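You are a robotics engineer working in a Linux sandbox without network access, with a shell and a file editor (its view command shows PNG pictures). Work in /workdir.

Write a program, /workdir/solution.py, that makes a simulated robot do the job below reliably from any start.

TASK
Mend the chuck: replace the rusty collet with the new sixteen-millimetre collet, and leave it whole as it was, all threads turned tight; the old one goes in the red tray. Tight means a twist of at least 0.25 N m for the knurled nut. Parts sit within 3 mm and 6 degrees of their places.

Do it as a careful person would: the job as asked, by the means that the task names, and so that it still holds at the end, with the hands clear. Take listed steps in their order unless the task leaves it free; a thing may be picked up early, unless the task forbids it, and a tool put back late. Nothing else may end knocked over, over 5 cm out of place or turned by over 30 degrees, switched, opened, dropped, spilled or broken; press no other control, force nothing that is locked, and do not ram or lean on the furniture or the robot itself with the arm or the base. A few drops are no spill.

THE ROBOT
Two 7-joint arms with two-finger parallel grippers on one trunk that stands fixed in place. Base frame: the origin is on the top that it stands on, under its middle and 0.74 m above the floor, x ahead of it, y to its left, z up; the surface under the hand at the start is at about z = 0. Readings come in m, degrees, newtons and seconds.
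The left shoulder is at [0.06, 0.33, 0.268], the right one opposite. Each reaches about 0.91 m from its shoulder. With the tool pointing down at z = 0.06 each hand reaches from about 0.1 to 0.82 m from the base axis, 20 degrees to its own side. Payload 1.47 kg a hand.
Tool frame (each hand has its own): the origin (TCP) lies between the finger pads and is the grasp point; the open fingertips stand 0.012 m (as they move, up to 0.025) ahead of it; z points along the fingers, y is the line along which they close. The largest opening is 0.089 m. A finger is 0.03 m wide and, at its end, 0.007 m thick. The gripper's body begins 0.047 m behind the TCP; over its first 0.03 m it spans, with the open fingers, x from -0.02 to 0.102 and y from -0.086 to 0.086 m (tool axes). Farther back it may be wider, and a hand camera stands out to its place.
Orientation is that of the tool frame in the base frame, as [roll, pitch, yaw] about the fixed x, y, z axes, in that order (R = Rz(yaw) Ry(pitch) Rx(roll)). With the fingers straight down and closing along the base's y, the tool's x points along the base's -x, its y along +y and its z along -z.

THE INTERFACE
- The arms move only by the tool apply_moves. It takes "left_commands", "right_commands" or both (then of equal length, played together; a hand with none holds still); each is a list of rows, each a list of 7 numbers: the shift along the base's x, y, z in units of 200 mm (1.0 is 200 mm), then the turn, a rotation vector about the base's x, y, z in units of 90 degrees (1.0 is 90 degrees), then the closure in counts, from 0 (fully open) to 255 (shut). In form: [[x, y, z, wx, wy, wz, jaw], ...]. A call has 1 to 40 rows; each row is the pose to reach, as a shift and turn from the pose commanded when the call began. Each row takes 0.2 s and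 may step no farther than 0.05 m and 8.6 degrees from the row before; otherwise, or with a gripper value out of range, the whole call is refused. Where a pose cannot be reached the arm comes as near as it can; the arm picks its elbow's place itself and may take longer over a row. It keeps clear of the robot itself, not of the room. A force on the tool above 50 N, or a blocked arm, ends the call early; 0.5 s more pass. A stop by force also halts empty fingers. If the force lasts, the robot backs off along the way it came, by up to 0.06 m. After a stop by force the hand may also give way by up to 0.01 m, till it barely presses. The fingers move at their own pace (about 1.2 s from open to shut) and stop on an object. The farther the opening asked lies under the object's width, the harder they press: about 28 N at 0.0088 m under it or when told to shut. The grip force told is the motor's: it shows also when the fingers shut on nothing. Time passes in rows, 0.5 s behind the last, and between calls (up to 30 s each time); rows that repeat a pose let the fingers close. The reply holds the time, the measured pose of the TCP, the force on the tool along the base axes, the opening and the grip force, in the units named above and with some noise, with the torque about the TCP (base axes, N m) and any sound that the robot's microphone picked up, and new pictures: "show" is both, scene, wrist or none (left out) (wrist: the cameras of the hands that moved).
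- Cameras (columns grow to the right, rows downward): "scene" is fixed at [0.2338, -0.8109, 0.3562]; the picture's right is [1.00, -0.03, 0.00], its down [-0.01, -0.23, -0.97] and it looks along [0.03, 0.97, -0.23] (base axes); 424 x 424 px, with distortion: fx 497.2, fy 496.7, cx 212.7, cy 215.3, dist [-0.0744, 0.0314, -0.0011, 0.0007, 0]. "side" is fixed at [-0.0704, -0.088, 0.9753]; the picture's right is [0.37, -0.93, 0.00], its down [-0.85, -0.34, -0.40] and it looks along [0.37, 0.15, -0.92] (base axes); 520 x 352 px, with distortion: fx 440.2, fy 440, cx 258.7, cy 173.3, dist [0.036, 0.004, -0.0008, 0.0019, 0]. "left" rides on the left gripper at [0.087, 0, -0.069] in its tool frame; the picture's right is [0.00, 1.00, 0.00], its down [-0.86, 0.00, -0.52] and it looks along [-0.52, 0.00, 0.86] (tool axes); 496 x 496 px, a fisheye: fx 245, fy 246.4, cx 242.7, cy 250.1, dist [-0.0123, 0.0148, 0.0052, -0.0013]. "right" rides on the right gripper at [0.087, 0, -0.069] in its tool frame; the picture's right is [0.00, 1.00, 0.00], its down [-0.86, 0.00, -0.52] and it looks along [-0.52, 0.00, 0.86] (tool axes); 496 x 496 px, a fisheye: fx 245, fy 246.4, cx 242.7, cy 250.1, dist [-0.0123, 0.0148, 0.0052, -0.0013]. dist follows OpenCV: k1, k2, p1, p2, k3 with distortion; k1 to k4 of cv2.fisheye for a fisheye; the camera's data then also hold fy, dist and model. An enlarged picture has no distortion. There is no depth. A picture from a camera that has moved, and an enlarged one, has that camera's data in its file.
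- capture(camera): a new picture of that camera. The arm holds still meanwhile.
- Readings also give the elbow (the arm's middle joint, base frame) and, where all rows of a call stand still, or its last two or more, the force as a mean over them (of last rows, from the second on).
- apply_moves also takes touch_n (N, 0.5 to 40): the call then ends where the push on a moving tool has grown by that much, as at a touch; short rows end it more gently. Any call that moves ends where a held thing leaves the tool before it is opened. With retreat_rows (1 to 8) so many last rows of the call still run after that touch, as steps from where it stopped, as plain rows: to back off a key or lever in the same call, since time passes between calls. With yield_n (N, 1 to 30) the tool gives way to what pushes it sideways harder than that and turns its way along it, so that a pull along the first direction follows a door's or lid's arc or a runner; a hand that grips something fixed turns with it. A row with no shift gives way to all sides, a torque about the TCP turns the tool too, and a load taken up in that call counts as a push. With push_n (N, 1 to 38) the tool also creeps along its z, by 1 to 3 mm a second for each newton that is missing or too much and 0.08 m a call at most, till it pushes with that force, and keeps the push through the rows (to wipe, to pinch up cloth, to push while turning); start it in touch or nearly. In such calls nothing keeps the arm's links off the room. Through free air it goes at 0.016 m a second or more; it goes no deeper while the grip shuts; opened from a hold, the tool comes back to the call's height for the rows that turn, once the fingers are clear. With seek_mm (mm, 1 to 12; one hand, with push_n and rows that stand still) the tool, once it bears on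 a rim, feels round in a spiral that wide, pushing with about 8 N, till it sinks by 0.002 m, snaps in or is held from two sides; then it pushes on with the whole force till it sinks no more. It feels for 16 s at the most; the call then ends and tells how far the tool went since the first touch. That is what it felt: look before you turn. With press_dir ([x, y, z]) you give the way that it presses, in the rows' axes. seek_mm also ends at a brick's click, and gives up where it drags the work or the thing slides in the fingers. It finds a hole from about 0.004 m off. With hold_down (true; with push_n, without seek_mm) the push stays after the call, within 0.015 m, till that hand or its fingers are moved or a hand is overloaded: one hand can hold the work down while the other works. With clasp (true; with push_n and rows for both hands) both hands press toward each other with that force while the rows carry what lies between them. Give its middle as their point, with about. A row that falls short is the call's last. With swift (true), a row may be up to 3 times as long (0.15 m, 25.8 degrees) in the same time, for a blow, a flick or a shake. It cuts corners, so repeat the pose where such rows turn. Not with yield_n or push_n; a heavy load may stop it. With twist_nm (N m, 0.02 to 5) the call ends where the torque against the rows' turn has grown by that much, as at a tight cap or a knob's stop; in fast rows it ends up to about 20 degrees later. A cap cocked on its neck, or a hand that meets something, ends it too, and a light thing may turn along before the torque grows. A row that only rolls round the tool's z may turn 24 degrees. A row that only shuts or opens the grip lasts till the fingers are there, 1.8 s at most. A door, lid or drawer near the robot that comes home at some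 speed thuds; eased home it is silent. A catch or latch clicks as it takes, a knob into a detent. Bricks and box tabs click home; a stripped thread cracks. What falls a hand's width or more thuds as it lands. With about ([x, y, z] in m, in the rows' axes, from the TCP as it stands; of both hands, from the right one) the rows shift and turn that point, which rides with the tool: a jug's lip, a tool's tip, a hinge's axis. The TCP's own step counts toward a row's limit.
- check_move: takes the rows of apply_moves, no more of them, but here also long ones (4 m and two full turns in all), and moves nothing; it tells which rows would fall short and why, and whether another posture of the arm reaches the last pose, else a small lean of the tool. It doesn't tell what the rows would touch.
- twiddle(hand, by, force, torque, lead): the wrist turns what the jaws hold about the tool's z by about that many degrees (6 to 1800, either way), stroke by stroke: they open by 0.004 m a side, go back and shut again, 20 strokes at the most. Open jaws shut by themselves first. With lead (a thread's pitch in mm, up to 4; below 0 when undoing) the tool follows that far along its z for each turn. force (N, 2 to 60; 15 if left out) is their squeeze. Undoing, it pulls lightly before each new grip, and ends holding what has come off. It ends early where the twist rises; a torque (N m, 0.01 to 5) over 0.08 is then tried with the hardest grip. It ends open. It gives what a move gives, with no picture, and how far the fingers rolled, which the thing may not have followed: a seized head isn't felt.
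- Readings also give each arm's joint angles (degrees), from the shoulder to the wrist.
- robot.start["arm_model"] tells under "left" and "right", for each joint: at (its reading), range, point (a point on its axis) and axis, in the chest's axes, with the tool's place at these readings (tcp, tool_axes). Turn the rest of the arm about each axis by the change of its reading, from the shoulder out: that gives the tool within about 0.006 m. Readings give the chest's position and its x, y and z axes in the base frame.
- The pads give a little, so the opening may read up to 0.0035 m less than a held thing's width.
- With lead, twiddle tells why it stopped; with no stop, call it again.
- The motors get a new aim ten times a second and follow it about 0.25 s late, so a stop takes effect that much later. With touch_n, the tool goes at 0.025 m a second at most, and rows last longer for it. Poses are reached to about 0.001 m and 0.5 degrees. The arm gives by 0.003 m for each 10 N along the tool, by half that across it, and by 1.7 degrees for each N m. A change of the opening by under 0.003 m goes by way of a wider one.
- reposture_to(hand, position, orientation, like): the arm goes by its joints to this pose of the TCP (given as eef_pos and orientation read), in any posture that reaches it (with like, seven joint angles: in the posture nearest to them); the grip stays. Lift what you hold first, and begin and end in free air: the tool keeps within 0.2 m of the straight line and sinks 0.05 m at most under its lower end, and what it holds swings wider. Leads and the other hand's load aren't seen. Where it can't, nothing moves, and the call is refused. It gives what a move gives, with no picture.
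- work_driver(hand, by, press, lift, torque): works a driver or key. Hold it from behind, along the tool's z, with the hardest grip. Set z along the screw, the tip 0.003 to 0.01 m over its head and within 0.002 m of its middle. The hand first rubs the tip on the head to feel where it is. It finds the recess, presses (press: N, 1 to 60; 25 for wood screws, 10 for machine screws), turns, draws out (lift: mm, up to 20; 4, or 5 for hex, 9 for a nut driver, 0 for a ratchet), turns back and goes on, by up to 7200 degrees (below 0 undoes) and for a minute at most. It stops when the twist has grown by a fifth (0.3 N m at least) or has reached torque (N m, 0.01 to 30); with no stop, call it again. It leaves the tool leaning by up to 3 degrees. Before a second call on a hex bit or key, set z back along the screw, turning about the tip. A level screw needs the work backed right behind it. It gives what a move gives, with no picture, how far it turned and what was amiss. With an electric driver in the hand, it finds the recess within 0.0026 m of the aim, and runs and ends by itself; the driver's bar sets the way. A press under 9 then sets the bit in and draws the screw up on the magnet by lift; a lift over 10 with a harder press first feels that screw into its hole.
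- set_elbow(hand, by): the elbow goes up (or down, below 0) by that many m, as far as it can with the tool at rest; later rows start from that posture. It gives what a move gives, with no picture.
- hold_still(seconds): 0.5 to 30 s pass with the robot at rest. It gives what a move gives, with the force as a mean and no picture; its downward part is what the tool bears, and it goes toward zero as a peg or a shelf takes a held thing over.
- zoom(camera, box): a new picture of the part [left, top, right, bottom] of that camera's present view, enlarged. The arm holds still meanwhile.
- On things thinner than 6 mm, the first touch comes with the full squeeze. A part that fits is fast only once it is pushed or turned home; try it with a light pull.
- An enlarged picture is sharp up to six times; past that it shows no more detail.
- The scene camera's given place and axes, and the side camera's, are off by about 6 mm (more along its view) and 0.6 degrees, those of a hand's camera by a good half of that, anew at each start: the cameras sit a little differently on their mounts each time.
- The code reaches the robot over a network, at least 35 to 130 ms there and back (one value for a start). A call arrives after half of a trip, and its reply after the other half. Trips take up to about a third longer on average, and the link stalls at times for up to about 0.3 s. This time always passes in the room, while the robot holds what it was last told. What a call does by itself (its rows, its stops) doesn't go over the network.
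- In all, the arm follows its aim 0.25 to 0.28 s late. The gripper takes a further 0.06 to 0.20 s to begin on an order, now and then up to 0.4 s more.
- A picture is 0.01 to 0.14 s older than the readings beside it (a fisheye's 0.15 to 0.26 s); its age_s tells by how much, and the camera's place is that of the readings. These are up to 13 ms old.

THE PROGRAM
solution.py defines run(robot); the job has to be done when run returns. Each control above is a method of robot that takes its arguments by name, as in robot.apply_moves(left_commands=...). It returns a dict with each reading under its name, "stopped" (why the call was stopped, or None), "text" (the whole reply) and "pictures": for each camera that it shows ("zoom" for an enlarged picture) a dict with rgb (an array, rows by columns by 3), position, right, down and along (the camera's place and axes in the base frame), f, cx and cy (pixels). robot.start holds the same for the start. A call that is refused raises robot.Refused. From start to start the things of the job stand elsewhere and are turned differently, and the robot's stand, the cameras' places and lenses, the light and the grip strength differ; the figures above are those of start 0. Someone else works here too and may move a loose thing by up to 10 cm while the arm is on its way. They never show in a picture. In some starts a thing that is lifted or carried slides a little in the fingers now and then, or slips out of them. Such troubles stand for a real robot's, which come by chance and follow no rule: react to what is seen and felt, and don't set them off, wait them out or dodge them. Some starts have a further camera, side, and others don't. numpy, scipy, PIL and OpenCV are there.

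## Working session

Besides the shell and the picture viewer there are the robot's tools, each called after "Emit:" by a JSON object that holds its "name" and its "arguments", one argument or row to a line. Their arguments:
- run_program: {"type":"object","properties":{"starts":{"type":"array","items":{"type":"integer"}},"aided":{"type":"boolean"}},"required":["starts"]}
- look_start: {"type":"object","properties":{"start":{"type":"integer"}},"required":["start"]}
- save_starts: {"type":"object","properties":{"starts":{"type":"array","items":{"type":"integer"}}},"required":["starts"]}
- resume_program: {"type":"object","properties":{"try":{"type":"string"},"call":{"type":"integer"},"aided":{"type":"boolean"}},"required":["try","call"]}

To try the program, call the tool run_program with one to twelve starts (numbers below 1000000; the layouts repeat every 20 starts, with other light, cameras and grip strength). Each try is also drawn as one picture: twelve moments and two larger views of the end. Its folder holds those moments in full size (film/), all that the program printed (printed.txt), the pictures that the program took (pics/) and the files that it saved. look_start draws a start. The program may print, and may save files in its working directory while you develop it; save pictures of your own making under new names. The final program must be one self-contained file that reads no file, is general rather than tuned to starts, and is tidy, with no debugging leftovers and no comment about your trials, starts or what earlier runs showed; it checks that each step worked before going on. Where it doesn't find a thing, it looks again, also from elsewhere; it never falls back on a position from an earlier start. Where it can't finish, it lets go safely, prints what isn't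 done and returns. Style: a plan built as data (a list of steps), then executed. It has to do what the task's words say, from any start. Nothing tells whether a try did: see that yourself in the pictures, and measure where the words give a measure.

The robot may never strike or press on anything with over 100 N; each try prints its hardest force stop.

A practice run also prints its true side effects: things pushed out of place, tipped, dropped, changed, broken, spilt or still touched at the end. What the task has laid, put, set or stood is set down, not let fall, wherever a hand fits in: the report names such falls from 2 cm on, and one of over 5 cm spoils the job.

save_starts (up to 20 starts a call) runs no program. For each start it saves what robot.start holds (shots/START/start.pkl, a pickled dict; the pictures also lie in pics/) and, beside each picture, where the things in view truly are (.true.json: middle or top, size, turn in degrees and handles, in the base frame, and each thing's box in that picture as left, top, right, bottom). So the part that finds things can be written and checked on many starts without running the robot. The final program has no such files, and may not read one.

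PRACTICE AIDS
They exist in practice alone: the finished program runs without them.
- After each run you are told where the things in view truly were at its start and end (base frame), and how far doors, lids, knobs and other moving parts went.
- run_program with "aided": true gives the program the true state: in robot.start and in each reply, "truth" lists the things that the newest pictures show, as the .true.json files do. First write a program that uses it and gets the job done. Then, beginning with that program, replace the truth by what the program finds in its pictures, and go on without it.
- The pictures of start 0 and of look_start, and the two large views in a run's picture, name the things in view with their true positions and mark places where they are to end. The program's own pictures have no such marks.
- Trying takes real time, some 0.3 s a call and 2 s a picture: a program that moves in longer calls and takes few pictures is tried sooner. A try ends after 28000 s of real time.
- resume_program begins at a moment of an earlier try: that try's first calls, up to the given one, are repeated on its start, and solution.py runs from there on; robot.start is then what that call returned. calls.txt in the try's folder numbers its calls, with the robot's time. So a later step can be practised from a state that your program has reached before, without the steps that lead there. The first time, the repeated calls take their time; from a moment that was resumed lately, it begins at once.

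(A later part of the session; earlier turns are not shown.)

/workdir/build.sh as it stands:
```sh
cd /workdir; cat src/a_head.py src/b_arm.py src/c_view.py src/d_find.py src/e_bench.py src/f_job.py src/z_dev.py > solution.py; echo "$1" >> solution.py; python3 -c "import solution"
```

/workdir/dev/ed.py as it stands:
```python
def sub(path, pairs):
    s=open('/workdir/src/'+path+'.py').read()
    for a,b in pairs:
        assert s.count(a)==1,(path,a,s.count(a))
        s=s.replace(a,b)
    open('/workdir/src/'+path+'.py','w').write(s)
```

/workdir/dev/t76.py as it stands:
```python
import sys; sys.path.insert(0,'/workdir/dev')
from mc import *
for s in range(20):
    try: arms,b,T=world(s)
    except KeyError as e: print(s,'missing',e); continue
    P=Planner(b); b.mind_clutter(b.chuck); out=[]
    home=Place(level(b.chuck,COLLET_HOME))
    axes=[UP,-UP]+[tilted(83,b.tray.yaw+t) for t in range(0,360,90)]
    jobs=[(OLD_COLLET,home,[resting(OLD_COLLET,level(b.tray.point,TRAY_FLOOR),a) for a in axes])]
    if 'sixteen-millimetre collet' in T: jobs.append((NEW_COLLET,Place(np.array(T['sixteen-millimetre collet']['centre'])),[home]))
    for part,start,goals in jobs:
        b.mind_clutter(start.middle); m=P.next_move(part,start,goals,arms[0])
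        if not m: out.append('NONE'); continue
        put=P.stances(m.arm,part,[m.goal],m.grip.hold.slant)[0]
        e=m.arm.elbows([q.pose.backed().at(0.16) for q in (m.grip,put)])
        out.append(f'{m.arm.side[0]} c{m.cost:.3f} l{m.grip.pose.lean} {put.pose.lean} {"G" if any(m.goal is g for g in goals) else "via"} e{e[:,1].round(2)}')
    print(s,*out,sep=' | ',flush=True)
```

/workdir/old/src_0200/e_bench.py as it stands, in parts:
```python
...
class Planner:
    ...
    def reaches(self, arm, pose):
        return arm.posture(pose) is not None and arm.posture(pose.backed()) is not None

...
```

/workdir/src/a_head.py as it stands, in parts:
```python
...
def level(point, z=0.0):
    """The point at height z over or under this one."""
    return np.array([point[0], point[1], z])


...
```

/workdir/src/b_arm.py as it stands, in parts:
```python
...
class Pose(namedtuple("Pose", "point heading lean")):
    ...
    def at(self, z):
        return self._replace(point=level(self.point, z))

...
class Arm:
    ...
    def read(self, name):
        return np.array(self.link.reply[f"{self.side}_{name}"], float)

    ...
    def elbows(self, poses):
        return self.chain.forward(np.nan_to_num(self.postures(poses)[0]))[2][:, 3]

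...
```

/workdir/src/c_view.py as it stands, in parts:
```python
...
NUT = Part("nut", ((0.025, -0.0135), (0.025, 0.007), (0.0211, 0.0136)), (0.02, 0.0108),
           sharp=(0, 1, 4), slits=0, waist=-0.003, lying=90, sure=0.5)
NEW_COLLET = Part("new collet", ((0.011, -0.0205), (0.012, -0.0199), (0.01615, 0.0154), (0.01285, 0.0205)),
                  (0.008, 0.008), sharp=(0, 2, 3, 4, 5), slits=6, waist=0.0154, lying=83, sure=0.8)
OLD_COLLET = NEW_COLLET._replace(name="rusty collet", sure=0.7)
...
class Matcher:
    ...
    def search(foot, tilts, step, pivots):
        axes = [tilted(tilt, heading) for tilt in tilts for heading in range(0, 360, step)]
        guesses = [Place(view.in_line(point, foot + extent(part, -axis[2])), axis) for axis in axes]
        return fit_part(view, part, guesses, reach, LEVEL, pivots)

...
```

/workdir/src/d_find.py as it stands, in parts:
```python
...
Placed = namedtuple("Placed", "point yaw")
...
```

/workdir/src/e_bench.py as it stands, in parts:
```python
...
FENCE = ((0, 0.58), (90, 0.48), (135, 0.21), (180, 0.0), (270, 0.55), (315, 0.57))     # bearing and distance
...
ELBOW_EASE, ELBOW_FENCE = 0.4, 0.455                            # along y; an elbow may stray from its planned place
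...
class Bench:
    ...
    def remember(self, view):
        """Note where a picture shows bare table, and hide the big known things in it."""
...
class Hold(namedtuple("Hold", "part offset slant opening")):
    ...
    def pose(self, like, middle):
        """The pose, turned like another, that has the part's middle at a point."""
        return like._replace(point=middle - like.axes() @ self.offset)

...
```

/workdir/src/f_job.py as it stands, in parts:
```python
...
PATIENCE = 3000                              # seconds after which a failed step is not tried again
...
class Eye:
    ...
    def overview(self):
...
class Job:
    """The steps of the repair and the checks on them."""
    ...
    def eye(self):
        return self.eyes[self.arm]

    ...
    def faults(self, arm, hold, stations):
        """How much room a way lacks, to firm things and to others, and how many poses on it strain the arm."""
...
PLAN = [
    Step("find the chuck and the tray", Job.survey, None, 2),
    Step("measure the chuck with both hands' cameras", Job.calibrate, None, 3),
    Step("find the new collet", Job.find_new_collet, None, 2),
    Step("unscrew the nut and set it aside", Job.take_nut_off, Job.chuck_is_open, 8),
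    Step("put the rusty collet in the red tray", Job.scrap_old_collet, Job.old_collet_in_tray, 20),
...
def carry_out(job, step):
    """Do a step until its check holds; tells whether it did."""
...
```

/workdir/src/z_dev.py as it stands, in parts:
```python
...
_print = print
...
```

```bash
cd /workdir && python3 - <<'E'
import sys; sys.path.insert(0,'dev')
from ed import sub
sub('e_bench',[
("ELBOW_EASE, ELBOW_FENCE = 0.4, 0.455                            # along y; an elbow may stray from its planned place",
 "ELBOW_ROOM, ELBOW_STRAY = 0.025, 0.045                          # inside the fence; from where it is planned"),
('''            elbows = arm.elbows([pose.at(0.16) for pose in backed])[:, 1]
            stances = [stance._replace(cost=stance.cost + 0.4 * max(abs(elbow) - ELBOW_EASE, 0))
                       for stance, elbow in zip(stances, elbows)]
            stances = compress(stances, arm.reaches(poses) & arm.reaches(backed) & (elbows < ELBOW_FENCE))
''','''            rooms = elbow_room(arm, [pose.at(0.16) for pose in backed])
            stances = [stance._replace(cost=stance.cost + 0.5 * max(ELBOW_STRAY - room, 0))
                       for stance, room in zip(stances, rooms)]
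            stances = compress(stances, arm.reaches(poses) & arm.reaches(backed) & (rooms > 0))
'''),
('''class Bench:
''','''def elbow_room(arm, poses):
    """For each pose, how much farther the arm's elbow may swing out to its side."""
    return dict(FENCE)[180 + 90 * arm.sign] - ELBOW_ROOM + arm.sign * arm.elbows(poses)[:, 1]


class Bench:
''')])
sub('f_job',[
('''    def faults(self, arm, hold, stations):
        """How much room a way lacks, to firm things and to others, and how many poses on it strain the arm."""
''','''    def faults(self, arm, hold, stations, elbow_need):
        """How much room a way lacks, to firm things, to others and for the elbow, and how many poses strain the arm."""
'''),
('''        return *lacks, np.count_nonzero(~arm.reaches(way))
''','''        cramped = round(max(elbow_need - elbow_room(arm, way).min(), 0), 2)
        return *lacks, cramped, np.count_nonzero(~arm.reaches(way))
'''),
('''        stations = min(ways, key=lambda stations: self.faults(arm, hold, stations))
''','''        elbow_need = min(1.7 * ELBOW_STRAY, *elbow_room(arm, [start, goal]))
        stations = min(ways, key=lambda stations: self.faults(arm, hold, stations, elbow_need))
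''')])
E
grep -n "faults" src/*.py; python3 dev/t76.py > /tmp/after.txt; diff /tmp/before.txt /tmp/after.txt; grep -n "note(" src/f_job.py src/e_bench.py | cut -c1-200; awk 'length>120' src/[a-f]_*.py | grep -v "note("; awk '$2>170 && $2<235' runs/066_start168/calls.txt | head -50
```

```text
src/c_view.py:20:Place = namedtuple("Place", "middle axis score", defaults=(UP, 1.0))
src/f_job.py:83:    def faults(self, arm, hold, stations, elbow_need):
src/f_job.py:111:        stations = min(ways, key=lambda stations: self.faults(arm, hold, stations, elbow_need))
src/f_job.py:154:        note("see", part.name, fit, view, point, reach)
src/f_job.py:157:            note("wrong kind")
src/f_job.py:160:            note("pale")
src/f_job.py:196:        note("points", np.round(changes, 2)[:, :2].tolist() if changes else None)
src/f_job.py:243:        note("in hand", part.name, fit, view, place.middle, place.axis, round(kept.score, 2), round(moved.score, 2))
src/f_job.py:249:        note("tray", self.bench.tray, tray)
src/f_job.py:262:        note("gap", gap, self.arm.read("gripper_force"), self.arm.read("ft_force"))
src/f_job.py:316:        note("lower", arm.pose().point - pose.point, arm.pose().lean, arm.read("ft_force"))
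src/f_job.py:343:            note("move", arm.side, grip.pose, goal, final)
src/f_job.py:427:            note("stroke", arm.read("ft_force"), arm.read("moment")[2], arm.link.reply["stopped"])
src/f_job.py:452:                note("chuck", "nut", fit, view)
src/f_job.py:478:                note("calibrate", "nut", fit, view)
src/f_job.py:483:            note("calibrated", solution, np.abs(equations @ solution - measured).max())
src/f_job.py:546:            note("stroke", turned, arm.read("ft_force"), arm.read("moment")[2], stopped)
src/f_job.py:551:                note("twist", twist)
src/f_job.py:588:            note("step", step.what)
93 170.7 s apply_moves
94 172.4 s apply_moves
95 173.7 s apply_moves
96 175.1 s apply_moves
97 178.2 s apply_moves
98 178.3 s capture
99 178.7 s zoom
100 181.1 s apply_moves
101 181.2 s capture
102 181.6 s zoom
103 186.1 s apply_moves
104 186.3 s zoom
105 188.3 s apply_moves
106 191.3 s apply_moves
107 192.3 s apply_moves
108 193.4 s apply_moves
109 194.8 s apply_moves
110 196.3 s apply_moves
111 198.5 s apply_moves
112 200.6 s apply_moves
113 201.8 s set_elbow
114 205.6 s apply_moves
115 206.8 s apply_moves
116 208.2 s apply_moves
117 210.3 s apply_moves
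118 210.4 s zoom
119 212.7 s apply_moves
120 216.2 s apply_moves
121 216.3 s capture
122 216.7 s zoom
123 217.5 s zoom
124 217.9 s zoom
125 218.3 s zoom
126 218.7 s zoom
127 219.1 s zoom
128 220.0 s zoom
129 220.8 s zoom
130 221.6 s zoom
131 222.4 s zoom
132 223.1 s zoom
133 225.5 s apply_moves
134 227.0 s apply_moves
135 227.1 s capture
136 227.5 s zoom
137 228.6 s zoom
138 229.1 s zoom
139 230.1 s zoom
140 231.1 s zoom
141 232.1 s zoom
142 232.5 s zoom
```

```bash
cd /workdir && sh build.sh "PATIENCE=700"
```

```text
(no output)
```

Emit:
{"name": "run_program", "arguments": {
  "starts": [167,168],
  "aided": true
}}

```text
start 167: the program ran to its end; ended at 364 s after 209 calls; force stops 0; side effects: none; picture: runs/069_start167/film.png
truly, at the start (base frame, m): sixteen-millimetre collet middle [0.26, -0.06, 0.021], turned 82.0 degrees; knurled nut middle [0.255, -0.16, 0.083], turned -90.0 degrees; rusty collet middle [0.255, -0.16, 0.072], turned -90.0 degrees; red tray top [0.222, 0.242, 0.004], turned -54.0 degrees; collet leaflet middle [0.518, -0.013, 0.133], turned -95.0 degrees; ten-millimetre collet middle [0.282, -0.352, 0.029], turned -86.0 degrees; four-millimetre collet middle [0.294, -0.299, 0.029], turned -103.0 degrees; collet block middle [0.278, -0.351, 0.01], turned -103.0 degrees; scrap tray middle [0.222, 0.242, 0.016], turned -54.0 degrees
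truly, at the end (base frame, m): sixteen-millimetre collet middle [0.255, -0.16, 0.072], turned 47.0 degrees; knurled nut middle [0.255, -0.16, 0.082], turned 13.0 degrees; rusty collet middle [0.223, 0.243, 0.025], turned -132.0 degrees; red tray top [0.222, 0.242, 0.004], turned -54.0 degrees; four-millimetre collet middle [0.294, -0.299, 0.029], turned -103.0 degrees; collet leaflet middle [0.518, -0.013, 0.133], turned -95.0 degrees; ten-millimetre collet middle [0.282, -0.352, 0.029], turned -86.0 degrees; collet block middle [0.278, -0.351, 0.01], turned -103.0 degrees; scrap tray middle [0.222, 0.242, 0.016], turned -54.0 degrees
The nut is turned tight with 0.56 N m.
The chuck is mended.

start 168: the program ran to its end; ended at 361 s after 207 calls; force stops 0; side effects: none; picture: runs/069_start168/film.png
truly, at the start (base frame, m): sixteen-millimetre collet middle [0.049, -0.209, 0.021], turned 44.0 degrees; knurled nut middle [0.209, 0.06, 0.083], turned -135.0 degrees; rusty collet middle [0.209, 0.06, 0.072], turned -135.0 degrees; red tray top [0.378, 0.389, 0.004], turned -130.0 degrees; collet leaflet middle [0.522, 0.037, 0.133], turned -125.0 degrees; scrap tray middle [0.378, 0.389, 0.016], turned -130.0 degrees; four-millimetre collet middle [0.192, -0.065, 0.029], turned -110.0 degrees
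truly, at the end (base frame, m): sixteen-millimetre collet middle [0.208, 0.06, 0.072], turned 31.0 degrees; knurled nut middle [0.209, 0.06, 0.082], turned -81.0 degrees; rusty collet middle [0.38, 0.391, 0.025], turned -64.0 degrees; red tray top [0.379, 0.389, 0.004], turned -130.0 degrees; collet leaflet middle [0.522, 0.037, 0.133], turned -125.0 degrees; four-millimetre collet middle [0.192, -0.065, 0.029], turned -110.0 degrees
The nut is turned tight with 0.47 N m.
The chuck is mended.
```

```bash
cd /workdir && cp old/final_066.py solution.py; for s in 167 168; do echo == $s; grep -E "PRINT|STOP|move|TEXT|CRASH" runs/069_start$s/notes.txt | cut -c1-220; done
```

```text
== 167
136.1 r move right [ 0.2553 -0.1601  0.1037] h41 l0 [0.2241 0.2431 0.0245] ax [0. 0. 1.] s 1.00 True
175.0 l move left [ 0.261  -0.0589  0.0527] h-33 l0 [ 0.2566 -0.1605  0.0715] ax [0. 0. 1.] s 1.00 True
211.6 l move left [0.3211 0.0203 0.0258] h-50 l0 [ 0.2566 -0.1605  0.087 ] ax [0. 0. 1.] s 1.00 True
226.9 l STOP stopped in row 8 (left hand): the held thing left the tool; the commanded pose is now the measured one
226.9 l PRINT Could not put the nut on its thread: the nut does not come along: stopped in row 8 (left hand): the held thing left the tool; the commanded pose is now the measured one.
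235.0 l move left [0.321  0.022  0.0258] h-50 l0 [ 0.2566 -0.1605  0.087 ] ax [0. 0. 1.] s 1.00 True
347.4 r STOP stopped in row 3 (right hand): the torque grew by the amount asked; the commanded pose is now the measured one
352.9 r PRINT The nut is turned tight with 0.56 N m.
363.6 r PRINT The chuck is mended.
== 168
124.9 r PRINT Could not unscrew the nut and set it aside: the nut does not come along: stopped in row 3 (right hand): the force on the tool changed by as much as was asked; the commanded pose now lies on the row's line, 
160.1 l move left [0.21   0.0609 0.1037] h-61 l0 [0.381  0.3925 0.0245] ax [0. 0. 1.] s 1.00 True
193.7 r move right [ 0.0509 -0.2034  0.0569] h80 l28 [0.2091 0.0603 0.0715] ax [0. 0. 1.] s 1.00 True
234.4 l move left [0.3602 0.1392 0.0258] h-17 l0 [0.21   0.0609 0.087 ] ax [0. 0. 1.] s 1.00 True
346.4 l STOP stopped in row 3 (left hand): the torque grew by the amount asked; the commanded pose is now the measured one
350.6 l PRINT The nut is turned tight with 0.47 N m.
360.9 l PRINT The chuck is mended.
```

```bash
cd /workdir && grep -h calibrated runs/069_start167/notes.txt runs/069_start168/notes.txt; awk '$1>95 && $1<160' runs/069_start168/notes.txt | cut -c1-200
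cat > dev/resume_tail.py <<'E'
def _resume(robot):
    start = dict(robot.start); start["pictures"] = {s: robot.capture(camera=s)["pictures"][s] for s in ("left", "right")}
    class R:
        def __getattr__(self, n): return start if n == "start" else getattr(robot, n)
    job = Job(R()); b = job.bench
    for arm, s in ((job.left, CAL[0]), (job.right, CAL[1])):
        job.eyes[arm].chuck, job.eyes[arm].error = level(s), np.array(s[2:])
    b.chuck = job.eye.chuck
    b.tray = Placed(level(TR), TR[2]); b.leaflet = Placed(level(LF), LF[2])
    job.seen = dict(zip((NUT, OLD_COLLET, NEW_COLLET), np.array(SEEN)))
    for arm in job.arms[::-1]: b.remember(job.eyes[arm].overview())
    for step in PLAN[5:6]:
        _print(step.what, carry_out(job, step))
    raise SystemExit("practice of one step only")
_run = _resume
E
python3 - <<'E'
import re
def cal(s): return [[float(x) for x in re.search(r'\[(.*)\]',l).group(1).split()] for l in open(f'/workdir/runs/069_start{s}/notes.txt') if 'calibrated' in l]
t=open('/workdir/dev/resume_tail.py').read()
open('/tmp/x168.py','w').write(t+f"CAL={cal(168)}; TR=(0.378,0.389,-130); LF=(0.522,0.037,-125); SEEN=[[0.311,0.127,0.014],[0.379,0.392,0.025],[0.1,-0.1,0.1]]; PATIENCE=600\n")
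open('/tmp/x167.py','w').write(t+f"CAL={cal(167)}; TR=(0.222,0.242,-54); LF=(0.518,-0.013,-95); SEEN=[[0.32,0.021,0.014],[0.223,0.243,0.025],[0.256,-0.12,0.1]]; PATIENCE=500\n")
E
sh build.sh "$(cat /tmp/x168.py)"
```

```text
26.6 l calibrated [ 0.2566 -0.1605  0.0046  0.0023 -0.0023] 0.0002
48.7 r calibrated [ 0.2553 -0.1601  0.0018  0.0009 -0.0016] 0.0003
25.4 l calibrated [ 0.21    0.0609 -0.0006 -0.0057  0.0014] 0.0007
47.1 r calibrated [ 0.2091  0.0603  0.0055  0.0021 -0.0094] 0.0007
96.7 r gap 0.0484 27.8 [-3.5 -1.7  0.9]
99.8 r stroke [-0.2 -2.8  1.6] -0.04 None
106.2 r gap 0.0486 27.3 [-3.4 -1.2  1.6]
109.2 r stroke [-1.3 -1.7  2.7] -0.04 None
119.0 r gap 0.0484 27.2 [ 0.8  1.3 -0.6]
122.0 r stroke [1.  0.6 0.7] 0.0 None
124.9 r PRINT Could not unscrew the nut and set it aside: the nut does not come along: stopped in row 3 (right hand): the force on the tool changed by as much as was asked; the commanded pose now lies
137.0 r in hand nut [0.3604 0.1402 0.0381] ax [0.01 0.01 1.  ] s 0.70 err [0.4 1.2 1.1] tilt 0 [0.3588 0.139  0.0536] [-0.0019 -0.0029  1.    ] 0.18 0.7
142.1 r lower [0.0004 0.0004 0.0011] -0.9 [-0.5 -1.1  0. ]
147.5 r step unscrew the nut and set it aside
154.1 l points [[0.19, 0.04], [0.36, 0.13], [0.08, -0.52]]
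154.1 l see nut [0.3602 0.1393 0.0135] ax [0. 0. 1.] s 0.79 err [ 1.2  0.3 -0.5] tilt 0 [0.3604 0.1403 0.018 ] 0.024
158.1 l see rusty collet [0.2088 0.0634 0.069 ] ax [ 0.03 -0.04  1.  ] s 1.13 err [-0.2  3.4 -3. ] tilt 0 [0.21   0.0609 0.083 ] 0.018
158.1 l step put the rusty collet in the red tray
```

Emit:
{"name": "resume_program", "arguments": {
  "try": "066_start168",
  "call": 120,
  "aided": true
}}

```text
start 168: the program crashed; ended at 609 s after 324 calls; force stops 0; side effects: none; picture: runs/070_start168/film.png
truly, at the start (base frame, m): sixteen-millimetre collet middle [0.049, -0.209, 0.021], turned 44.0 degrees; knurled nut middle [0.209, 0.06, 0.083], turned -135.0 degrees; rusty collet middle [0.209, 0.06, 0.072], turned -135.0 degrees; red tray top [0.378, 0.389, 0.004], turned -130.0 degrees; collet leaflet middle [0.522, 0.037, 0.133], turned -125.0 degrees; scrap tray middle [0.378, 0.389, 0.016], turned -130.0 degrees; four-millimetre collet middle [0.192, -0.065, 0.029], turned -110.0 degrees
truly, at the end (base frame, m): sixteen-millimetre collet middle [0.005, -0.075, 0.014], turned 115.0 degrees; knurled nut middle [0.311, 0.127, 0.014], turned 25.0 degrees; rusty collet middle [0.379, 0.392, 0.025], turned -63.0 degrees; red tray top [0.379, 0.389, 0.004], turned -130.0 degrees; scrap tray middle [0.379, 0.389, 0.016], turned -130.0 degrees; collet leaflet middle [0.522, 0.037, 0.133], turned -125.0 degrees
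seat the new collet in the chuck False
practice of one step only
```

```bash
cd /workdir && sh build.sh "$(cat /tmp/x167.py)"
```

```text
(no output)
```

Emit:
{"name": "resume_program", "arguments": {
  "try": "066_start167",
  "call": 117,
  "aided": true
}}

```text
start 167: the program crashed; ended at 378 s after 107 calls; force stops 0; side effects: none; picture: runs/071_start167/film.png
truly, at the start (base frame, m): sixteen-millimetre collet middle [0.26, -0.06, 0.021], turned 82.0 degrees; knurled nut middle [0.255, -0.16, 0.083], turned -90.0 degrees; rusty collet middle [0.255, -0.16, 0.072], turned -90.0 degrees; red tray top [0.222, 0.242, 0.004], turned -54.0 degrees; collet leaflet middle [0.518, -0.013, 0.133], turned -95.0 degrees; ten-millimetre collet middle [0.282, -0.352, 0.029], turned -86.0 degrees; four-millimetre collet middle [0.294, -0.299, 0.029], turned -103.0 degrees; collet block middle [0.278, -0.351, 0.01], turned -103.0 degrees; scrap tray middle [0.222, 0.242, 0.016], turned -54.0 degrees
truly, at the end (base frame, m): sixteen-millimetre collet middle [0.255, -0.16, 0.072], turned 74.0 degrees; knurled nut middle [0.32, 0.021, 0.014], turned 59.0 degrees; rusty collet middle [0.223, 0.243, 0.025], turned -136.0 degrees; red tray top [0.222, 0.242, 0.004], turned -54.0 degrees; four-millimetre collet middle [0.294, -0.299, 0.029], turned -103.0 degrees; ten-millimetre collet middle [0.282, -0.352, 0.029], turned -86.0 degrees; collet block middle [0.278, -0.351, 0.01], turned -103.0 degrees; collet leaflet middle [0.518, -0.013, 0.133], turned -95.0 degrees; scrap tray middle [0.222, 0.242, 0.016], turned -54.0 degrees
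seat the new collet in the chuck True
practice of one step only
```

```bash
cd /workdir && cp old/final_066.py solution.py; for d in runs/070_start168 runs/071_start167; do echo == $d; grep -E "PRINT|STOP|move|TEXT|CRASH| s (0\.[789]|1\.)" $d/notes.txt | cut -c1-200; done; cut -c1-130 runs/070_start168/joints.txt | tail -45
```

```text
== runs/070_start168
218.3 r see new collet [ 0.188  -0.0645  0.0205] ax [0. 0. 1.] s 0.90 err [245.   29.5   5.5] tilt 82 [ 0.178 -0.046  0.018] 0.024
218.3 r see new collet [ 0.169  -0.1162  0.0205] ax [0. 0. 1.] s 0.94 err [226.  -22.2   5.5] tilt 82 [ 0.152 -0.11   0.018] 0.024
232.1 r see new collet [ 0.1859 -0.0603  0.0205] ax [0. 0. 1.] s 0.73 err [242.9  33.7   5.5] tilt 82 [ 0.178 -0.044  0.018] 0.024
241.4 l see new collet [-0.0483 -0.0945  0.0143] ax [-0.05 -0.99  0.12] s 0.81 err [ 8.7 -0.5 -0.7] tilt 82 [-0.044 -0.094  0.018] 0.024
241.4 l move right [-0.0549 -0.1083  0.0317] h244 l0 [ 0.28   -0.2     0.0143] ax [ 0.7  -0.7   0.12] s 1.00 False
259.0 r see new collet [-0.0561 -0.0932  0.0143] ax [-0.16 -0.98  0.12] s 1.06 err [ 0.9  0.8 -0.7] tilt 82 [-0.0483 -0.0945  0.0143] 0.018
273.4 r TEXT ["right hand out of reach, approached as far as the arm can: row 9 (row 9: the arm would meet the robot's body; short by 0.008 m and 6.0 degrees)"]
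273.4 r PRINT Could not seat the new collet in the chuck: apply_moves was refused: row 1 steps farther than a row can; nothing moved.
274.9 r TEXT ["right hand out of reach, approached as far as the arm can: row 4 (row 4: the arm would meet the robot's body; short by 0.004 m and 0.0 degrees)"]
277.1 r TEXT ["right hand out of reach, approached as far as the arm can: row 5 (row 5: the arm would meet the robot's body; short by 0.006 m and 0.0 degrees)"]
279.4 r TEXT ["right hand out of reach, approached as far as the arm can: row 3 (row 3: the arm would meet the robot's body; short by 0.013 m and 7.0 degrees)"]
279.4 r PRINT Could not set the part aside: apply_moves was refused: row 1 steps farther than a row can; nothing moved.
286.5 r TEXT ["right hand out of reach, approached as far as the arm can: row 28 (row 28: the arm would meet the robot's body; short by 0.006 m and 0.0 degrees)"]
287.6 r TEXT ["right hand out of reach, approached as far as the arm can: row 2 (row 2: the arm would meet the robot's body; short by 0.007 m and 0.0 degrees)"]
288.4 r TEXT ["right hand out of reach, approached as far as the arm can: row 1 (row 1: the arm would meet the robot's body; short by 0.004 m and 0.0 degrees)"]
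294.0 r TEXT ["right hand out of reach, approached as far as the arm can: row 1 (row 1: the arm would meet the robot's body; short by 0.017 m and 0.0 degrees)"]
294.0 r PRINT Could not seat the new collet in the chuck: apply_moves was refused: row 1 steps farther than a row can; nothing moved.
304.3 r see new collet [ 0.0033 -0.0782  0.0143] ax [-0.89 -0.44  0.12] s 0.88 err [-0.7 -1.2  0.3] tilt 82 [ 0.0028 -0.0795  0.018 ] 0.024
304.3 r move left [ 0.0149 -0.0884  0.0294] h-42 l21 [0.4    0.2    0.0143] ax [-0.   -0.99  0.12] s 1.00 False
316.4 l see new collet [ 0.006  -0.0772  0.0143] ax [-0.9  -0.42  0.12] s 1.18 err [ 2.  -0.2  0.3] tilt 82 [ 0.0033 -0.0782  0.0143] 0.018
324.9 l PRINT Could not seat the new collet in the chuck: the fingers closed to 0.047 m, not on the new collet.
336.8 r see new collet [ 0.0053 -0.076   0.0143] ax [-0.88 -0.45  0.12] s 0.85 err [ 0.3 -1.   0.3] tilt 82 [ 0.006  -0.0772  0.018 ] 0.024
336.8 r PRINT Could not seat the new collet in the chuck: no hand gets at the new collet.
342.2 r see new collet [ 0.0052 -0.0764  0.0143] ax [-0.88 -0.45  0.12] s 0.88 err [ 0.2 -1.4  0.3] tilt 82 [ 0.0053 -0.076   0.018 ] 0.024
342.2 r see new collet [ 0.0052 -0.0762  0.0143] ax [-0.88 -0.45  0.12] s 0.89 err [ 0.2 -1.2  0.3] tilt 82 [ 0.038 -0.08   0.018] 0.024
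342.2 r see new collet [ 0.0052 -0.0761  0.0143] ax [-0.88 -0.45  0.12] s 0.87 err [ 0.2 -1.1  0.3] tilt 82 [ 0.022 -0.08   0.018] 0.024
342.2 r see new collet [ 0.1879 -0.0645  0.0205] ax [0. 0. 1.] s 0.89 err [182.9  10.5   6.5] tilt 82 [ 0.176 -0.044  0.018] 0.024
342.2 r see new collet [ 0.1689 -0.1164  0.0205] ax [0. 0. 1.] s 0.94 err [163.9 -41.4   6.5] tilt 82 [ 0.152 -0.11   0.018] 0.024
352.2 l see new collet [ 0.0261 -0.0603  0.0224] ax [-0.67 -0.45 -0.59] s 0.85 err [21.1 14.7  8.4] tilt 82 [ 0.04  -0.074  0.018] 0.024
358.4 r see new collet [ 0.1861 -0.0602  0.0205] ax [0. 0. 1.] s 0.73 err [181.1  14.8   6.5] tilt 82 [ 0.176 -0.04   0.018] 0.024
358.4 r see new collet [ 0.1673 -0.1122  0.0205] ax [0. 0. 1.] s 0.83 err [162.3 -37.2   6.5] tilt 82 [ 0.15  -0.104  0.018] 0.024
368.2 l see new collet [ 0.0059 -0.0746  0.0143] ax [-0.88 -0.45  0.12] s 1.14 err [0.9 0.4 0.3] tilt 82 [ 0.0053 -0.076   0.018 ] 0.024
368.2 l PRINT Could not seat the new collet in the chuck: no hand gets at the new collet.
374.8 l see new collet [ 0.0058 -0.0755  0.0143] ax [-0.88 -0.45  0.12] s 0.70 err [ 0.8 -0.5  0.3] tilt 82 [ 0.04  -0.072  0.018] 0.024
382.9 r see new collet [ 0.0051 -0.076   0.0143] ax [-0.88 -0.45  0.12] s 0.85 err [ 0.1 -1.   0.3] tilt 82 [ 0.0059 -0.0746  0.018 ] 0.024
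382.9 r see new collet [ 0.0049 -0.0761  0.0143] ax [-0.88 -0.45  0.12] s 0.87 err [-0.1 -1.1  0.3] tilt 82 [ 0.04  -0.078  0.018] 0.024
382.9 r see new collet [ 0.0052 -0.0758  0.0143] ax [-0.88 -0.45  0.12] s 0.87 err [ 0.2 -0.8  0.3] tilt 82 [ 0.028 -0.072  0.018] 0.024
382.9 r see new collet [ 0.1878 -0.0644  0.0205] ax [0. 0. 1.] s 0.89 err [182.8  10.6   6.5] tilt 82 [ 0.176 -0.046  0.018] 0.024
382.9 r see new collet [ 0.1689 -0.1159  0.0205] ax [0. 0. 1.] s 0.96 err [163.9 -40.9   6.5] tilt 82 [ 0.152 -0.11   0.018] 0.024
398.9 l see new collet [ 0.006  -0.0747  0.0143] ax [-0.88 -0.45  0.12] s 1.13 err [1.  0.3 0.3] tilt 82 [ 0.0059 -0.0746  0.018 ] 0.024
398.9 l see new collet [ 0.006  -0.0747  0.0143] ax [-0.88 -0.45  0.12] s 1.13 err [1.  0.3 0.3] tilt 82 [ 0.022 -0.078  0.018] 0.024
398.9 l see new collet [ 0.1909 -0.0663  0.0205] ax [0. 0. 1.] s 0.90 err [185.9   8.7   6.5] tilt 82 [ 0.18  -0.044  0.018] 0.024
398.9 l see new collet [ 0.1719 -0.1179  0.0205] ax [0. 0. 1.] s 0.92 err [166.9 -42.9   6.5] tilt 82 [ 0.15  -0.118  0.018] 0.024
408.8 r see new collet [ 0.186  -0.0603  0.0205] ax [0. 0. 1.] s 0.73 err [181.   14.7   6.5] tilt 82 [ 0.174 -0.042  0.018] 0.024
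408.8 r see new collet [ 0.1671 -0.112   0.0205] ax [0. 0. 1.] s 0.82 err [162.1 -37.    6.5] tilt 82 [ 0.152 -0.1    0.018] 0.024
434.6 r see new collet [ 0.006  -0.076   0.0143] ax [-0.88 -0.47  0.12] s 1.10 err [ 1.  -1.   0.3] tilt 82 [ 0.0059 -0.0746  0.018 ] 0.024
434.6 r see new collet [ 0.0059 -0.0762  0.0143] ax [-0.88 -0.47  0.12] s 1.12 err [ 0.9 -1.2  0.3] tilt 82 [ 0.022 -0.072  0.018] 0.024
434.6 r see new collet [ 0.1912 -0.067   0.0205] ax [0. 0. 1.] s 0.98 err [186.2   8.    6.5] tilt 82 [ 0.192 -0.048  0.018] 0.024
444.2 l see new collet [ 0.1684 -0.1279  0.0205] ax [0. 0. 1.] s 0.70 err [163.4 -52.9   6.5] tilt 82 [ 0.156 -0.104  0.018] 0.024
455.6 r PRINT Could not seat the new collet in the chuck: no hand gets at the new collet.
467.9 r see new collet [ 0.0051 -0.0762  0.0143] ax [-0.88 -0.45  0.12] s 0.83 err [ 0.1 -1.2  0.3] tilt 82 [ 0.006  -0.0747  0.018 ] 0.024
467.9 r see new collet [ 0.0048 -0.0764  0.0143] ax [-0.88 -0.45  0.12] s 0.87 err [-0.2 -1.4  0.3] tilt 82 [ 0.038 -0.078  0.018] 0.024
467.9 r see new collet [ 0.0049 -0.0761  0.0143] ax [-0.88 -0.45  0.12] s 0.88 err [-0.1 -1.1  0.3] tilt 82 [ 0.026 -0.072  0.018] 0.024
467.9 r see new collet [ 0.1878 -0.0647  0.0205] ax [0. 0. 1.] s 0.88 err [182.8  10.3   6.5] tilt 82 [ 0.176 -0.046  0.018] 0.024
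467.9 r see new collet [ 0.1689 -0.1163  0.0205] ax [0. 0. 1.] s 0.93 err [163.9 -41.3   6.5] tilt 82 [ 0.152 -0.11   0.018] 0.024
481.1 l see new collet [ 0.0256 -0.0604  0.0219] ax [-0.7  -0.47 -0.54] s 0.86 err [20.6 14.6  7.9] tilt 82 [ 0.006  -0.0747  0.018 ] 0.024
481.1 l see new collet [ 0.0256 -0.0604  0.0219] ax [-0.7  -0.47 -0.54] s 0.87 err [20.6 14.6  7.9] tilt 82 [ 0.04  -0.074  0.018] 0.024
488.6 r see new collet [ 0.186  -0.0605  0.0205] ax [0. 0. 1.] s 0.73 err [181.   14.5   6.5] tilt 82 [ 0.176 -0.042  0.018] 0.024
488.6 r see new collet [ 0.1672 -0.112   0.0205] ax [0. 0. 1.] s 0.83 err [162.2 -37.    6.5] tilt 82 [ 0.152 -0.104  0.018] 0.024
499.5 l see new collet [ 0.0061 -0.0745  0.0143] ax [-0.88 -0.45  0.12] s 1.13 err [1.1 0.5 0.3] tilt 82 [ 0.006  -0.0747  0.018 ] 0.024
499.5 l see new collet [ 0.0061 -0.0743  0.0143] ax [-0.88 -0.45  0.12] s 1.13 err [1.1 0.7 0.3] tilt 82 [ 0.022 -0.072  0.018] 0.024
499.5 l see new collet [ 0.1912 -0.0659  0.0205] ax [0. 0. 1.] s 0.90 err [186.2   9.1   6.5] tilt 82 [ 0.18  -0.044  0.018] 0.024
499.5 l see new collet [ 0.1722 -0.1176  0.0205] ax [0. 0. 1.] s 0.95 err [167.2 -42.6   6.5] tilt 82 [ 0.152 -0.114  0.018] 0.024
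510.7 r see new collet [ 0.006  -0.0766  0.0143] ax [-0.88 -0.47  0.12] s 1.10 err [ 1.  -1.6  0.3] tilt 82 [ 0.006  -0.0747  0.018 ] 0.024
510.7 r see new collet [ 0.006  -0.0765  0.0143] ax [-0.88 -0.47  0.12] s 1.10 err [ 1.  -1.5  0.3] tilt 82 [ 0.022 -0.07   0.018] 0.024
510.7 r see new collet [ 0.1915 -0.0674  0.0205] ax [0. 0. 1.] s 0.98 err [186.5   7.6   6.5] tilt 82 [ 0.18  -0.042  0.018] 0.024
510.7 r see new collet [ 0.1725 -0.119   0.0205] ax [0. 0. 1.] s 0.96 err [167.5 -44.    6.5] tilt 82 [ 0.148 -0.116  0.018] 0.024
537.3 l PRINT Could not seat the new collet in the chuck: no hand gets at the new collet.
546.3 l see new collet [ 0.025  -0.0608  0.0221] ax [-0.69 -0.47 -0.56] s 0.86 err [20.  14.2  8.1] tilt 82 [ 0.0061 -0.0745  0.018 ] 0.024
546.3 l see new collet [ 0.0251 -0.0608  0.0219] ax [-0.7  -0.47 -0.54] s 0.85 err [20.1 14.2  7.9] tilt 82 [ 0.044 -0.072  0.018] 0.024
552.7 r see new collet [ 0.005  -0.0761  0.0143] ax [-0.88 -0.45  0.12] s 0.84 err [ 0.  -1.1  0.3] tilt 82 [ 0.0061 -0.0745  0.018 ] 0.024
552.7 r see new collet [ 0.0059 -0.0761  0.0143] ax [-0.89 -0.44  0.12] s 0.79 err [ 0.9 -1.1  0.3] tilt 82 [ 0.04  -0.078  0.018] 0.024
552.7 r see new collet [ 0.1877 -0.0647  0.0205] ax [0. 0. 1.] s 0.89 err [182.7  10.3   6.5] tilt 82 [ 0.178 -0.044  0.018] 0.024
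552.7 r see new collet [ 0.1687 -0.1164  0.0205] ax [0. 0. 1.] s 0.97 err [163.7 -41.4   6.5] tilt 82 [ 0.152 -0.11   0.018] 0.024
561.7 l see new collet [ 0.006  -0.0745  0.0143] ax [-0.88 -0.45  0.12] s 1.12 err [1.  0.5 0.3] tilt 82 [ 0.0061 -0.0745  0.018 ] 0.024
561.7 l see new collet [ 0.0058 -0.0745  0.0143] ax [-0.88 -0.45  0.12] s 1.12 err [0.8 0.5 0.3] tilt 82 [ 0.022 -0.08   0.018] 0.024
561.7 l see new collet [ 0.191  -0.066   0.0205] ax [0. 0. 1.] s 0.95 err [186.    9.    6.5] tilt 82 [ 0.18  -0.044  0.018] 0.024
561.7 l see new collet [ 0.172  -0.1177  0.0205] ax [0. 0. 1.] s 0.95 err [167.  -42.7   6.5] tilt 82 [ 0.152 -0.114  0.018] 0.024
570.8 r see new collet [ 0.1858 -0.0602  0.0205] ax [0. 0. 1.] s 0.73 err [180.8  14.8   6.5] tilt 82 [ 0.176 -0.042  0.018] 0.024
570.8 r see new collet [ 0.167  -0.112   0.0205] ax [0. 0. 1.] s 0.83 err [162.  -37.    6.5] tilt 82 [ 0.156 -0.1    0.018] 0.024
579.0 l see new collet [ 0.1877 -0.0741  0.0205] ax [0. 0. 1.] s 0.73 err [182.7   0.9   6.5] tilt 82 [ 0.212 -0.102  0.018] 0.024
588.2 r see new collet [ 0.0064 -0.0763  0.0143] ax [-0.88 -0.47  0.12] s 1.11 err [ 1.4 -1.3  0.3] tilt 82 [ 0.0061 -0.0745  0.018 ] 0.024
588.2 r see new collet [ 0.1916 -0.0671  0.0205] ax [0. 0. 1.] s 0.98 err [186.6   7.9   6.5] tilt 82 [ 0.186 -0.044  0.018] 0.024
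604.6 r PRINT Could not seat the new collet in the chuck: no hand gets at the new collet.
== runs/071_start167
215.7 r see new collet [ 0.292  -0.304   0.0205] ax [0. 0. 1.] s 0.85 err [  36.  -228.     1.5] tilt 104 [ 0.3   -0.278  0.018] 0.024
215.7 r see new collet [ 0.2796 -0.3576  0.0205] ax [0. 0. 1.] s 0.91 err [  23.6 -281.6    1.5] tilt 104 [ 0.26  -0.354  0.018] 0.024
233.4 r see new collet [ 0.2572 -0.0698  0.0143] ax [0.58 0.8  0.12] s 0.75 err [ 1.2  6.2 -4.7] tilt 104 [ 0.266 -0.07   0.018] 0.024
233.4 r see new collet [ 0.2908 -0.2995  0.0205] ax [0. 0. 1.] s 0.83 err [  34.8 -223.5    1.5] tilt 104 [ 0.294 -0.286  0.018] 0.024
233.4 r see new collet [ 0.2785 -0.3535  0.0205] ax [0. 0. 1.] s 0.91 err [  22.5 -277.5    1.5] tilt 104 [ 0.26  -0.35   0.018] 0.024
244.4 l see new collet [ 0.2585 -0.0754  0.0175] ax [ 0.37  0.92 -0.1 ] s 0.99 err [ 2.5  0.6 -1.5] tilt 104 [ 0.266 -0.058  0.018] 0.024
244.4 l move left [ 0.2717 -0.0426  0.0383] h68 l35 [ 0.2566 -0.1605  0.0715] ax [0. 0. 1.] s 1.00 True
256.2 l see new collet [ 0.2581 -0.0757  0.0197] ax [ 0.36  0.9  -0.24] s 1.24 err [2.1 0.3 0.7] tilt 104 [ 0.2585 -0.0754  0.0175] 0.018
262.9 l PRINT Could not seat the new collet in the chuck: the fingers closed to 0.000 m, not on the new collet.
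271.1 l see new collet [ 0.2582 -0.0756  0.0312] ax [ 0.63  0.65 -0.43] s 0.84 err [ 5.2  7.4 10.2] tilt 114 [ 0.2581 -0.0757  0.018 ] 0.024
271.1 l move left [ 0.2643 -0.0694  0.044 ] h225 l-7 [0.2    0.02   0.0143] ax [0.7  0.7  0.12] s 1.00 False
279.4 l see new collet [ 0.2562 -0.0825  0.0163] ax [ 0.67  0.7  -0.24] s 1.02 err [ 3.2  0.5 -4.7] tilt 114 [ 0.2582 -0.0756  0.0312] 0.018
293.5 l in hand new collet [0.1957 0.0183 0.0581] ax [0.7  0.7  0.13] s 0.81 err [1.7 1.3 0.1] tilt 82 [0.1978 0.0204 0.0564] [0.6962 0.6988 0.1641] 0.71 0.81
301.0 l move left [0.2216 0.0416 0.0315] h45 l21 [ 0.2566 -0.1605  0.0715] ax [0. 0. 1.] s 1.00 True
310.2 l see new collet [0.2003 0.0182 0.0143] ax [0.73 0.68 0.12] s 1.21 err [ 2.3 -0.8  0.3] tilt 82 [0.2    0.02   0.0143] 0.018
324.0 l STOP stopped in row 7 (left hand): the held thing left the tool; the commanded pose is now the measured one
324.0 l PRINT Could not seat the new collet in the chuck: the left arm was stopped: stopped in row 7 (left hand): the held thing left the tool; the commanded pose is now the measured one.
331.7 l see new collet [0.2528 0.0838 0.0143] ax [-0.6  -0.79  0.12] s 0.94 err [-0.2  1.8 -0.7] tilt 82 [0.26  0.084 0.018] 0.024
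331.7 l move left [0.2326 0.057  0.0309] h-127 l35 [ 0.2566 -0.1605  0.0715] ax [0. 0. 1.] s 1.00 True
340.8 l see new collet [0.2552 0.0817 0.0143] ax [-0.58 -0.8   0.12] s 1.15 err [ 2.2 -0.3 -0.7] tilt 82 [0.2528 0.0838 0.0143] 0.018
356.0 l in hand new collet [ 0.257  -0.1604  0.1117] ax [-0.    0.01  1.  ] s 1.41 err [ 1.   0.6 -0.3] tilt 2 [ 0.2558 -0.1607  0.1105] [-0.0039  0.0097  0.9999] 1.41 1.1
377.8 r see new collet [ 0.2548 -0.1603  0.0714] ax [ 0.02 -0.    1.  ] s 1.13 err [-0.2 -0.3 -0.6] tilt 0 [ 0.2566 -0.1605  0.083 ] 0.018
408.8 r apply [ 0.389 -0.33   0.42 ] [-180.    0.    0.] [ 24 -27 -16 110  -7  97   8] [-0.01 -0.38  0.55]
417.9 r set_e [ 0.389 -0.33   0.42 ] [-180.    0.    0.] [ 24 -27 -16 110  -7  97   8] [-0.01 -0.38  0.55]
419.6 r apply [ 0.382 -0.271  0.421] [180.  -0.  10.] [ 29 -27 -13 110  -6  96   7] [-0.01 -0.38  0.55]
421.3 l apply [0.393 0.329 0.421] [180.   0.   0.] [ 26 -27 -18 109  -8  97   9] [-0.01  0.38  0.55]
429.9 l set_e [0.393 0.329 0.421] [180.   0.   0.] [ 26 -27 -18 109  -8  97   9] [-0.01  0.38  0.55]
431.7 l apply [0.383 0.273 0.421] [-180.    0.  -10.] [ 29 -27 -13 110  -6  96   7] [-0.01  0.38  0.55]
434.6 r apply [ 0.226 -0.046  0.417] [180.  -0.  60.] [ 50 -26   7 110   3  95  -4] [ 0.   -0.39  0.56]
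442.3 r apply [ 0.389 -0.272  0.421] [180.   0.  10.] [ 29 -26 -14 109  -6  96   7] [-0.   -0.38  0.56]
444.2 l apply [0.384 0.388 0.418] [180.  -0.  10.] [ 20 -28 -21 110  -9  96  10] [-0.02  0.38  0.55]
451.8 l set_e [0.385 0.388 0.418] [180.  -0.  10.] [  3 -26  -9 110  -4  96   4] [-0.02  0.34  0.56]
453.7 l apply [0.385 0.274 0.421] [-180.    0.  -10.] [ 11 -25  -1 109   0  96   1] [-0.02  0.35  0.55]
455.6 r apply [ 0.385 -0.374  0.42 ] [-180.   -0.   -8.] [ 21 -28 -20 110  -9  97  10] [-0.02 -0.38  0.55]
465.4 r set_e [ 0.386 -0.374  0.419] [-180.   -0.   -8.] [  0 -26  -6 110  -2  96   3] [-0.02 -0.34  0.55]
467.9 r apply [ 0.346 -0.167  0.42 ] [180.   0.  30.] [ 15 -26  10 110   4  96  -5] [-0.02 -0.34  0.56]
479.6 r apply [ 0.384 -0.273  0.424] [180.   0.  10.] [  7 -25   2 109   1  97  -1] [-0.02 -0.34  0.56]
481.1 l apply [0.379 0.246 0.417] [-180.    0.  -15.] [ 13 -26   1 110   0  96  -1] [-0.02  0.35  0.56]
488.6 r apply [ 0.39  -0.328  0.42 ] [-180.    0.    0.] [  3 -26  -2 110  -1  96   1] [-0.02 -0.34  0.55]
497.0 r apply [ 0.384 -0.273  0.42 ] [180.   0.  10.] [  7 -26   2 110   1  96  -1] [-0.02 -0.34  0.56]
499.5 l apply [0.25  0.061 0.42 ] [180.  -0. -56.] [ 29 -27  17 110   8  96 -10] [-0.03  0.36  0.55]
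505.1 l set_e [0.25  0.061 0.42 ] [180.  -0. -56.] [ 29 -27  17 110   8  96 -10] [-0.03  0.36  0.55]
507.8 l apply [0.383 0.272 0.422] [180.  -0. -10.] [ 10 -26   0 110   0  96   1] [-0.02  0.34  0.55]
510.7 r apply [ 0.224 -0.046  0.42 ] [-180.    0.   60.] [ 28 -29  22 110  10  97 -12] [-0.04 -0.36  0.55]
515.9 r set_e [ 0.225 -0.046  0.42 ] [-180.    0.   60.] [ 42 -27  12 110   6  96  -6] [-0.01 -0.38  0.55]
518.9 r apply [ 0.385 -0.273  0.417] [180.  -0.  10.] [ 20 -26  -7 110  -3  95   4] [-0.02 -0.37  0.56]
520.6 l apply [0.389 0.33  0.421] [-180.    0.   -0.] [  6 -26  -4 109  -2  96   2] [-0.02  0.34  0.56]
526.4 l apply [0.383 0.272 0.421] [180.   0. -10.] [ 10 -26   0 110   0  96   0] [-0.02  0.34  0.55]
528.3 r apply [ 0.388 -0.376  0.424] [-180.    0.   -8.] [ 13 -26 -14 109  -6  97   7] [-0.02 -0.36  0.55]
533.5 r set_e [ 0.388 -0.375  0.424] [-180.    0.   -8.] [ 13 -26 -14 109  -6  97   7] [-0.02 -0.36  0.55]
535.4 r apply [ 0.383 -0.271  0.42 ] [180.  -0.  10.] [ 21 -26  -7 110  -4  96   5] [-0.02 -0.36  0.55]
537.3 l apply [0.387 0.387 0.419] [-180.   -0.   10.] [  2 -26  -8 110  -4  96   4] [-0.02  0.34  0.56]
546.3 l apply [0.379 0.245 0.419] [180.   0. -15.] [ 12 -25   2 110   1  96  -1] [-0.02  0.34  0.55]
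552.7 r apply [ 0.349 -0.166  0.417] [180.   0.  30.] [ 29 -25   1 110   0  95   0] [-0.01 -0.37  0.56]
559.2 r apply [ 0.382 -0.273  0.421] [-180.   -0.   10.] [ 20 -26  -7 110  -3  96   3] [-0.02 -0.37  0.56]
561.7 l apply [0.249 0.057 0.421] [-180.   -0.  -55.] [ 28 -27  19 109   8  97  -9] [-0.03  0.36  0.55]
566.4 l set_e [0.25  0.057 0.421] [-180.   -0.  -55.] [ 28 -27  19 109   8  97  -9] [-0.03  0.36  0.55]
569.1 l apply [0.383 0.273 0.417] [180.  -0. -10.] [ 10 -26   0 111   0  95  -1] [-0.02  0.34  0.55]
570.8 r apply [ 0.389 -0.331  0.418] [180.  -0.   0.] [ 16 -26 -11 110  -5  96   6] [-0.02 -0.37  0.55]
577.3 r apply [ 0.385 -0.271  0.422] [-180.    0.   10.] [ 22 -26  -8 109  -3  96   4] [-0.01 -0.37  0.56]
579.0 l apply [0.392 0.331 0.421] [-180.   -0.    0.] [  5 -25  -4 109  -2  96   2] [-0.02  0.34  0.56]
585.2 l apply [0.384 0.274 0.42 ] [-180.    0.  -10.] [  9 -26   0 110   0  96   0] [-0.02  0.34  0.56]
588.2 r apply [ 0.225 -0.047  0.42 ] [180.   0.  60.] [ 41 -27  13 110   6  97  -7] [-0.01 -0.38  0.55]
594.0 r apply [ 0.39  -0.268  0.417] [180.  -0.  10.] [ 21 -25  -7 110  -3  95   4] [-0.01 -0.36  0.56]
595.9 l apply [0.385 0.387 0.42 ] [180.   0.  10.] [  1 -26  -8 110  -3  96   4] [-0.02  0.34  0.56]
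602.7 l apply [0.386 0.272 0.42 ] [180.  -0. -10.] [  9 -26   1 110   0  96   0] [-0.02  0.34  0.56]
604.6 r apply [ 0.382 -0.378  0.421] [-180.    0.   -8.] [ 13 -27 -15 110  -6  97   7] [-0.02 -0.37  0.55]
```

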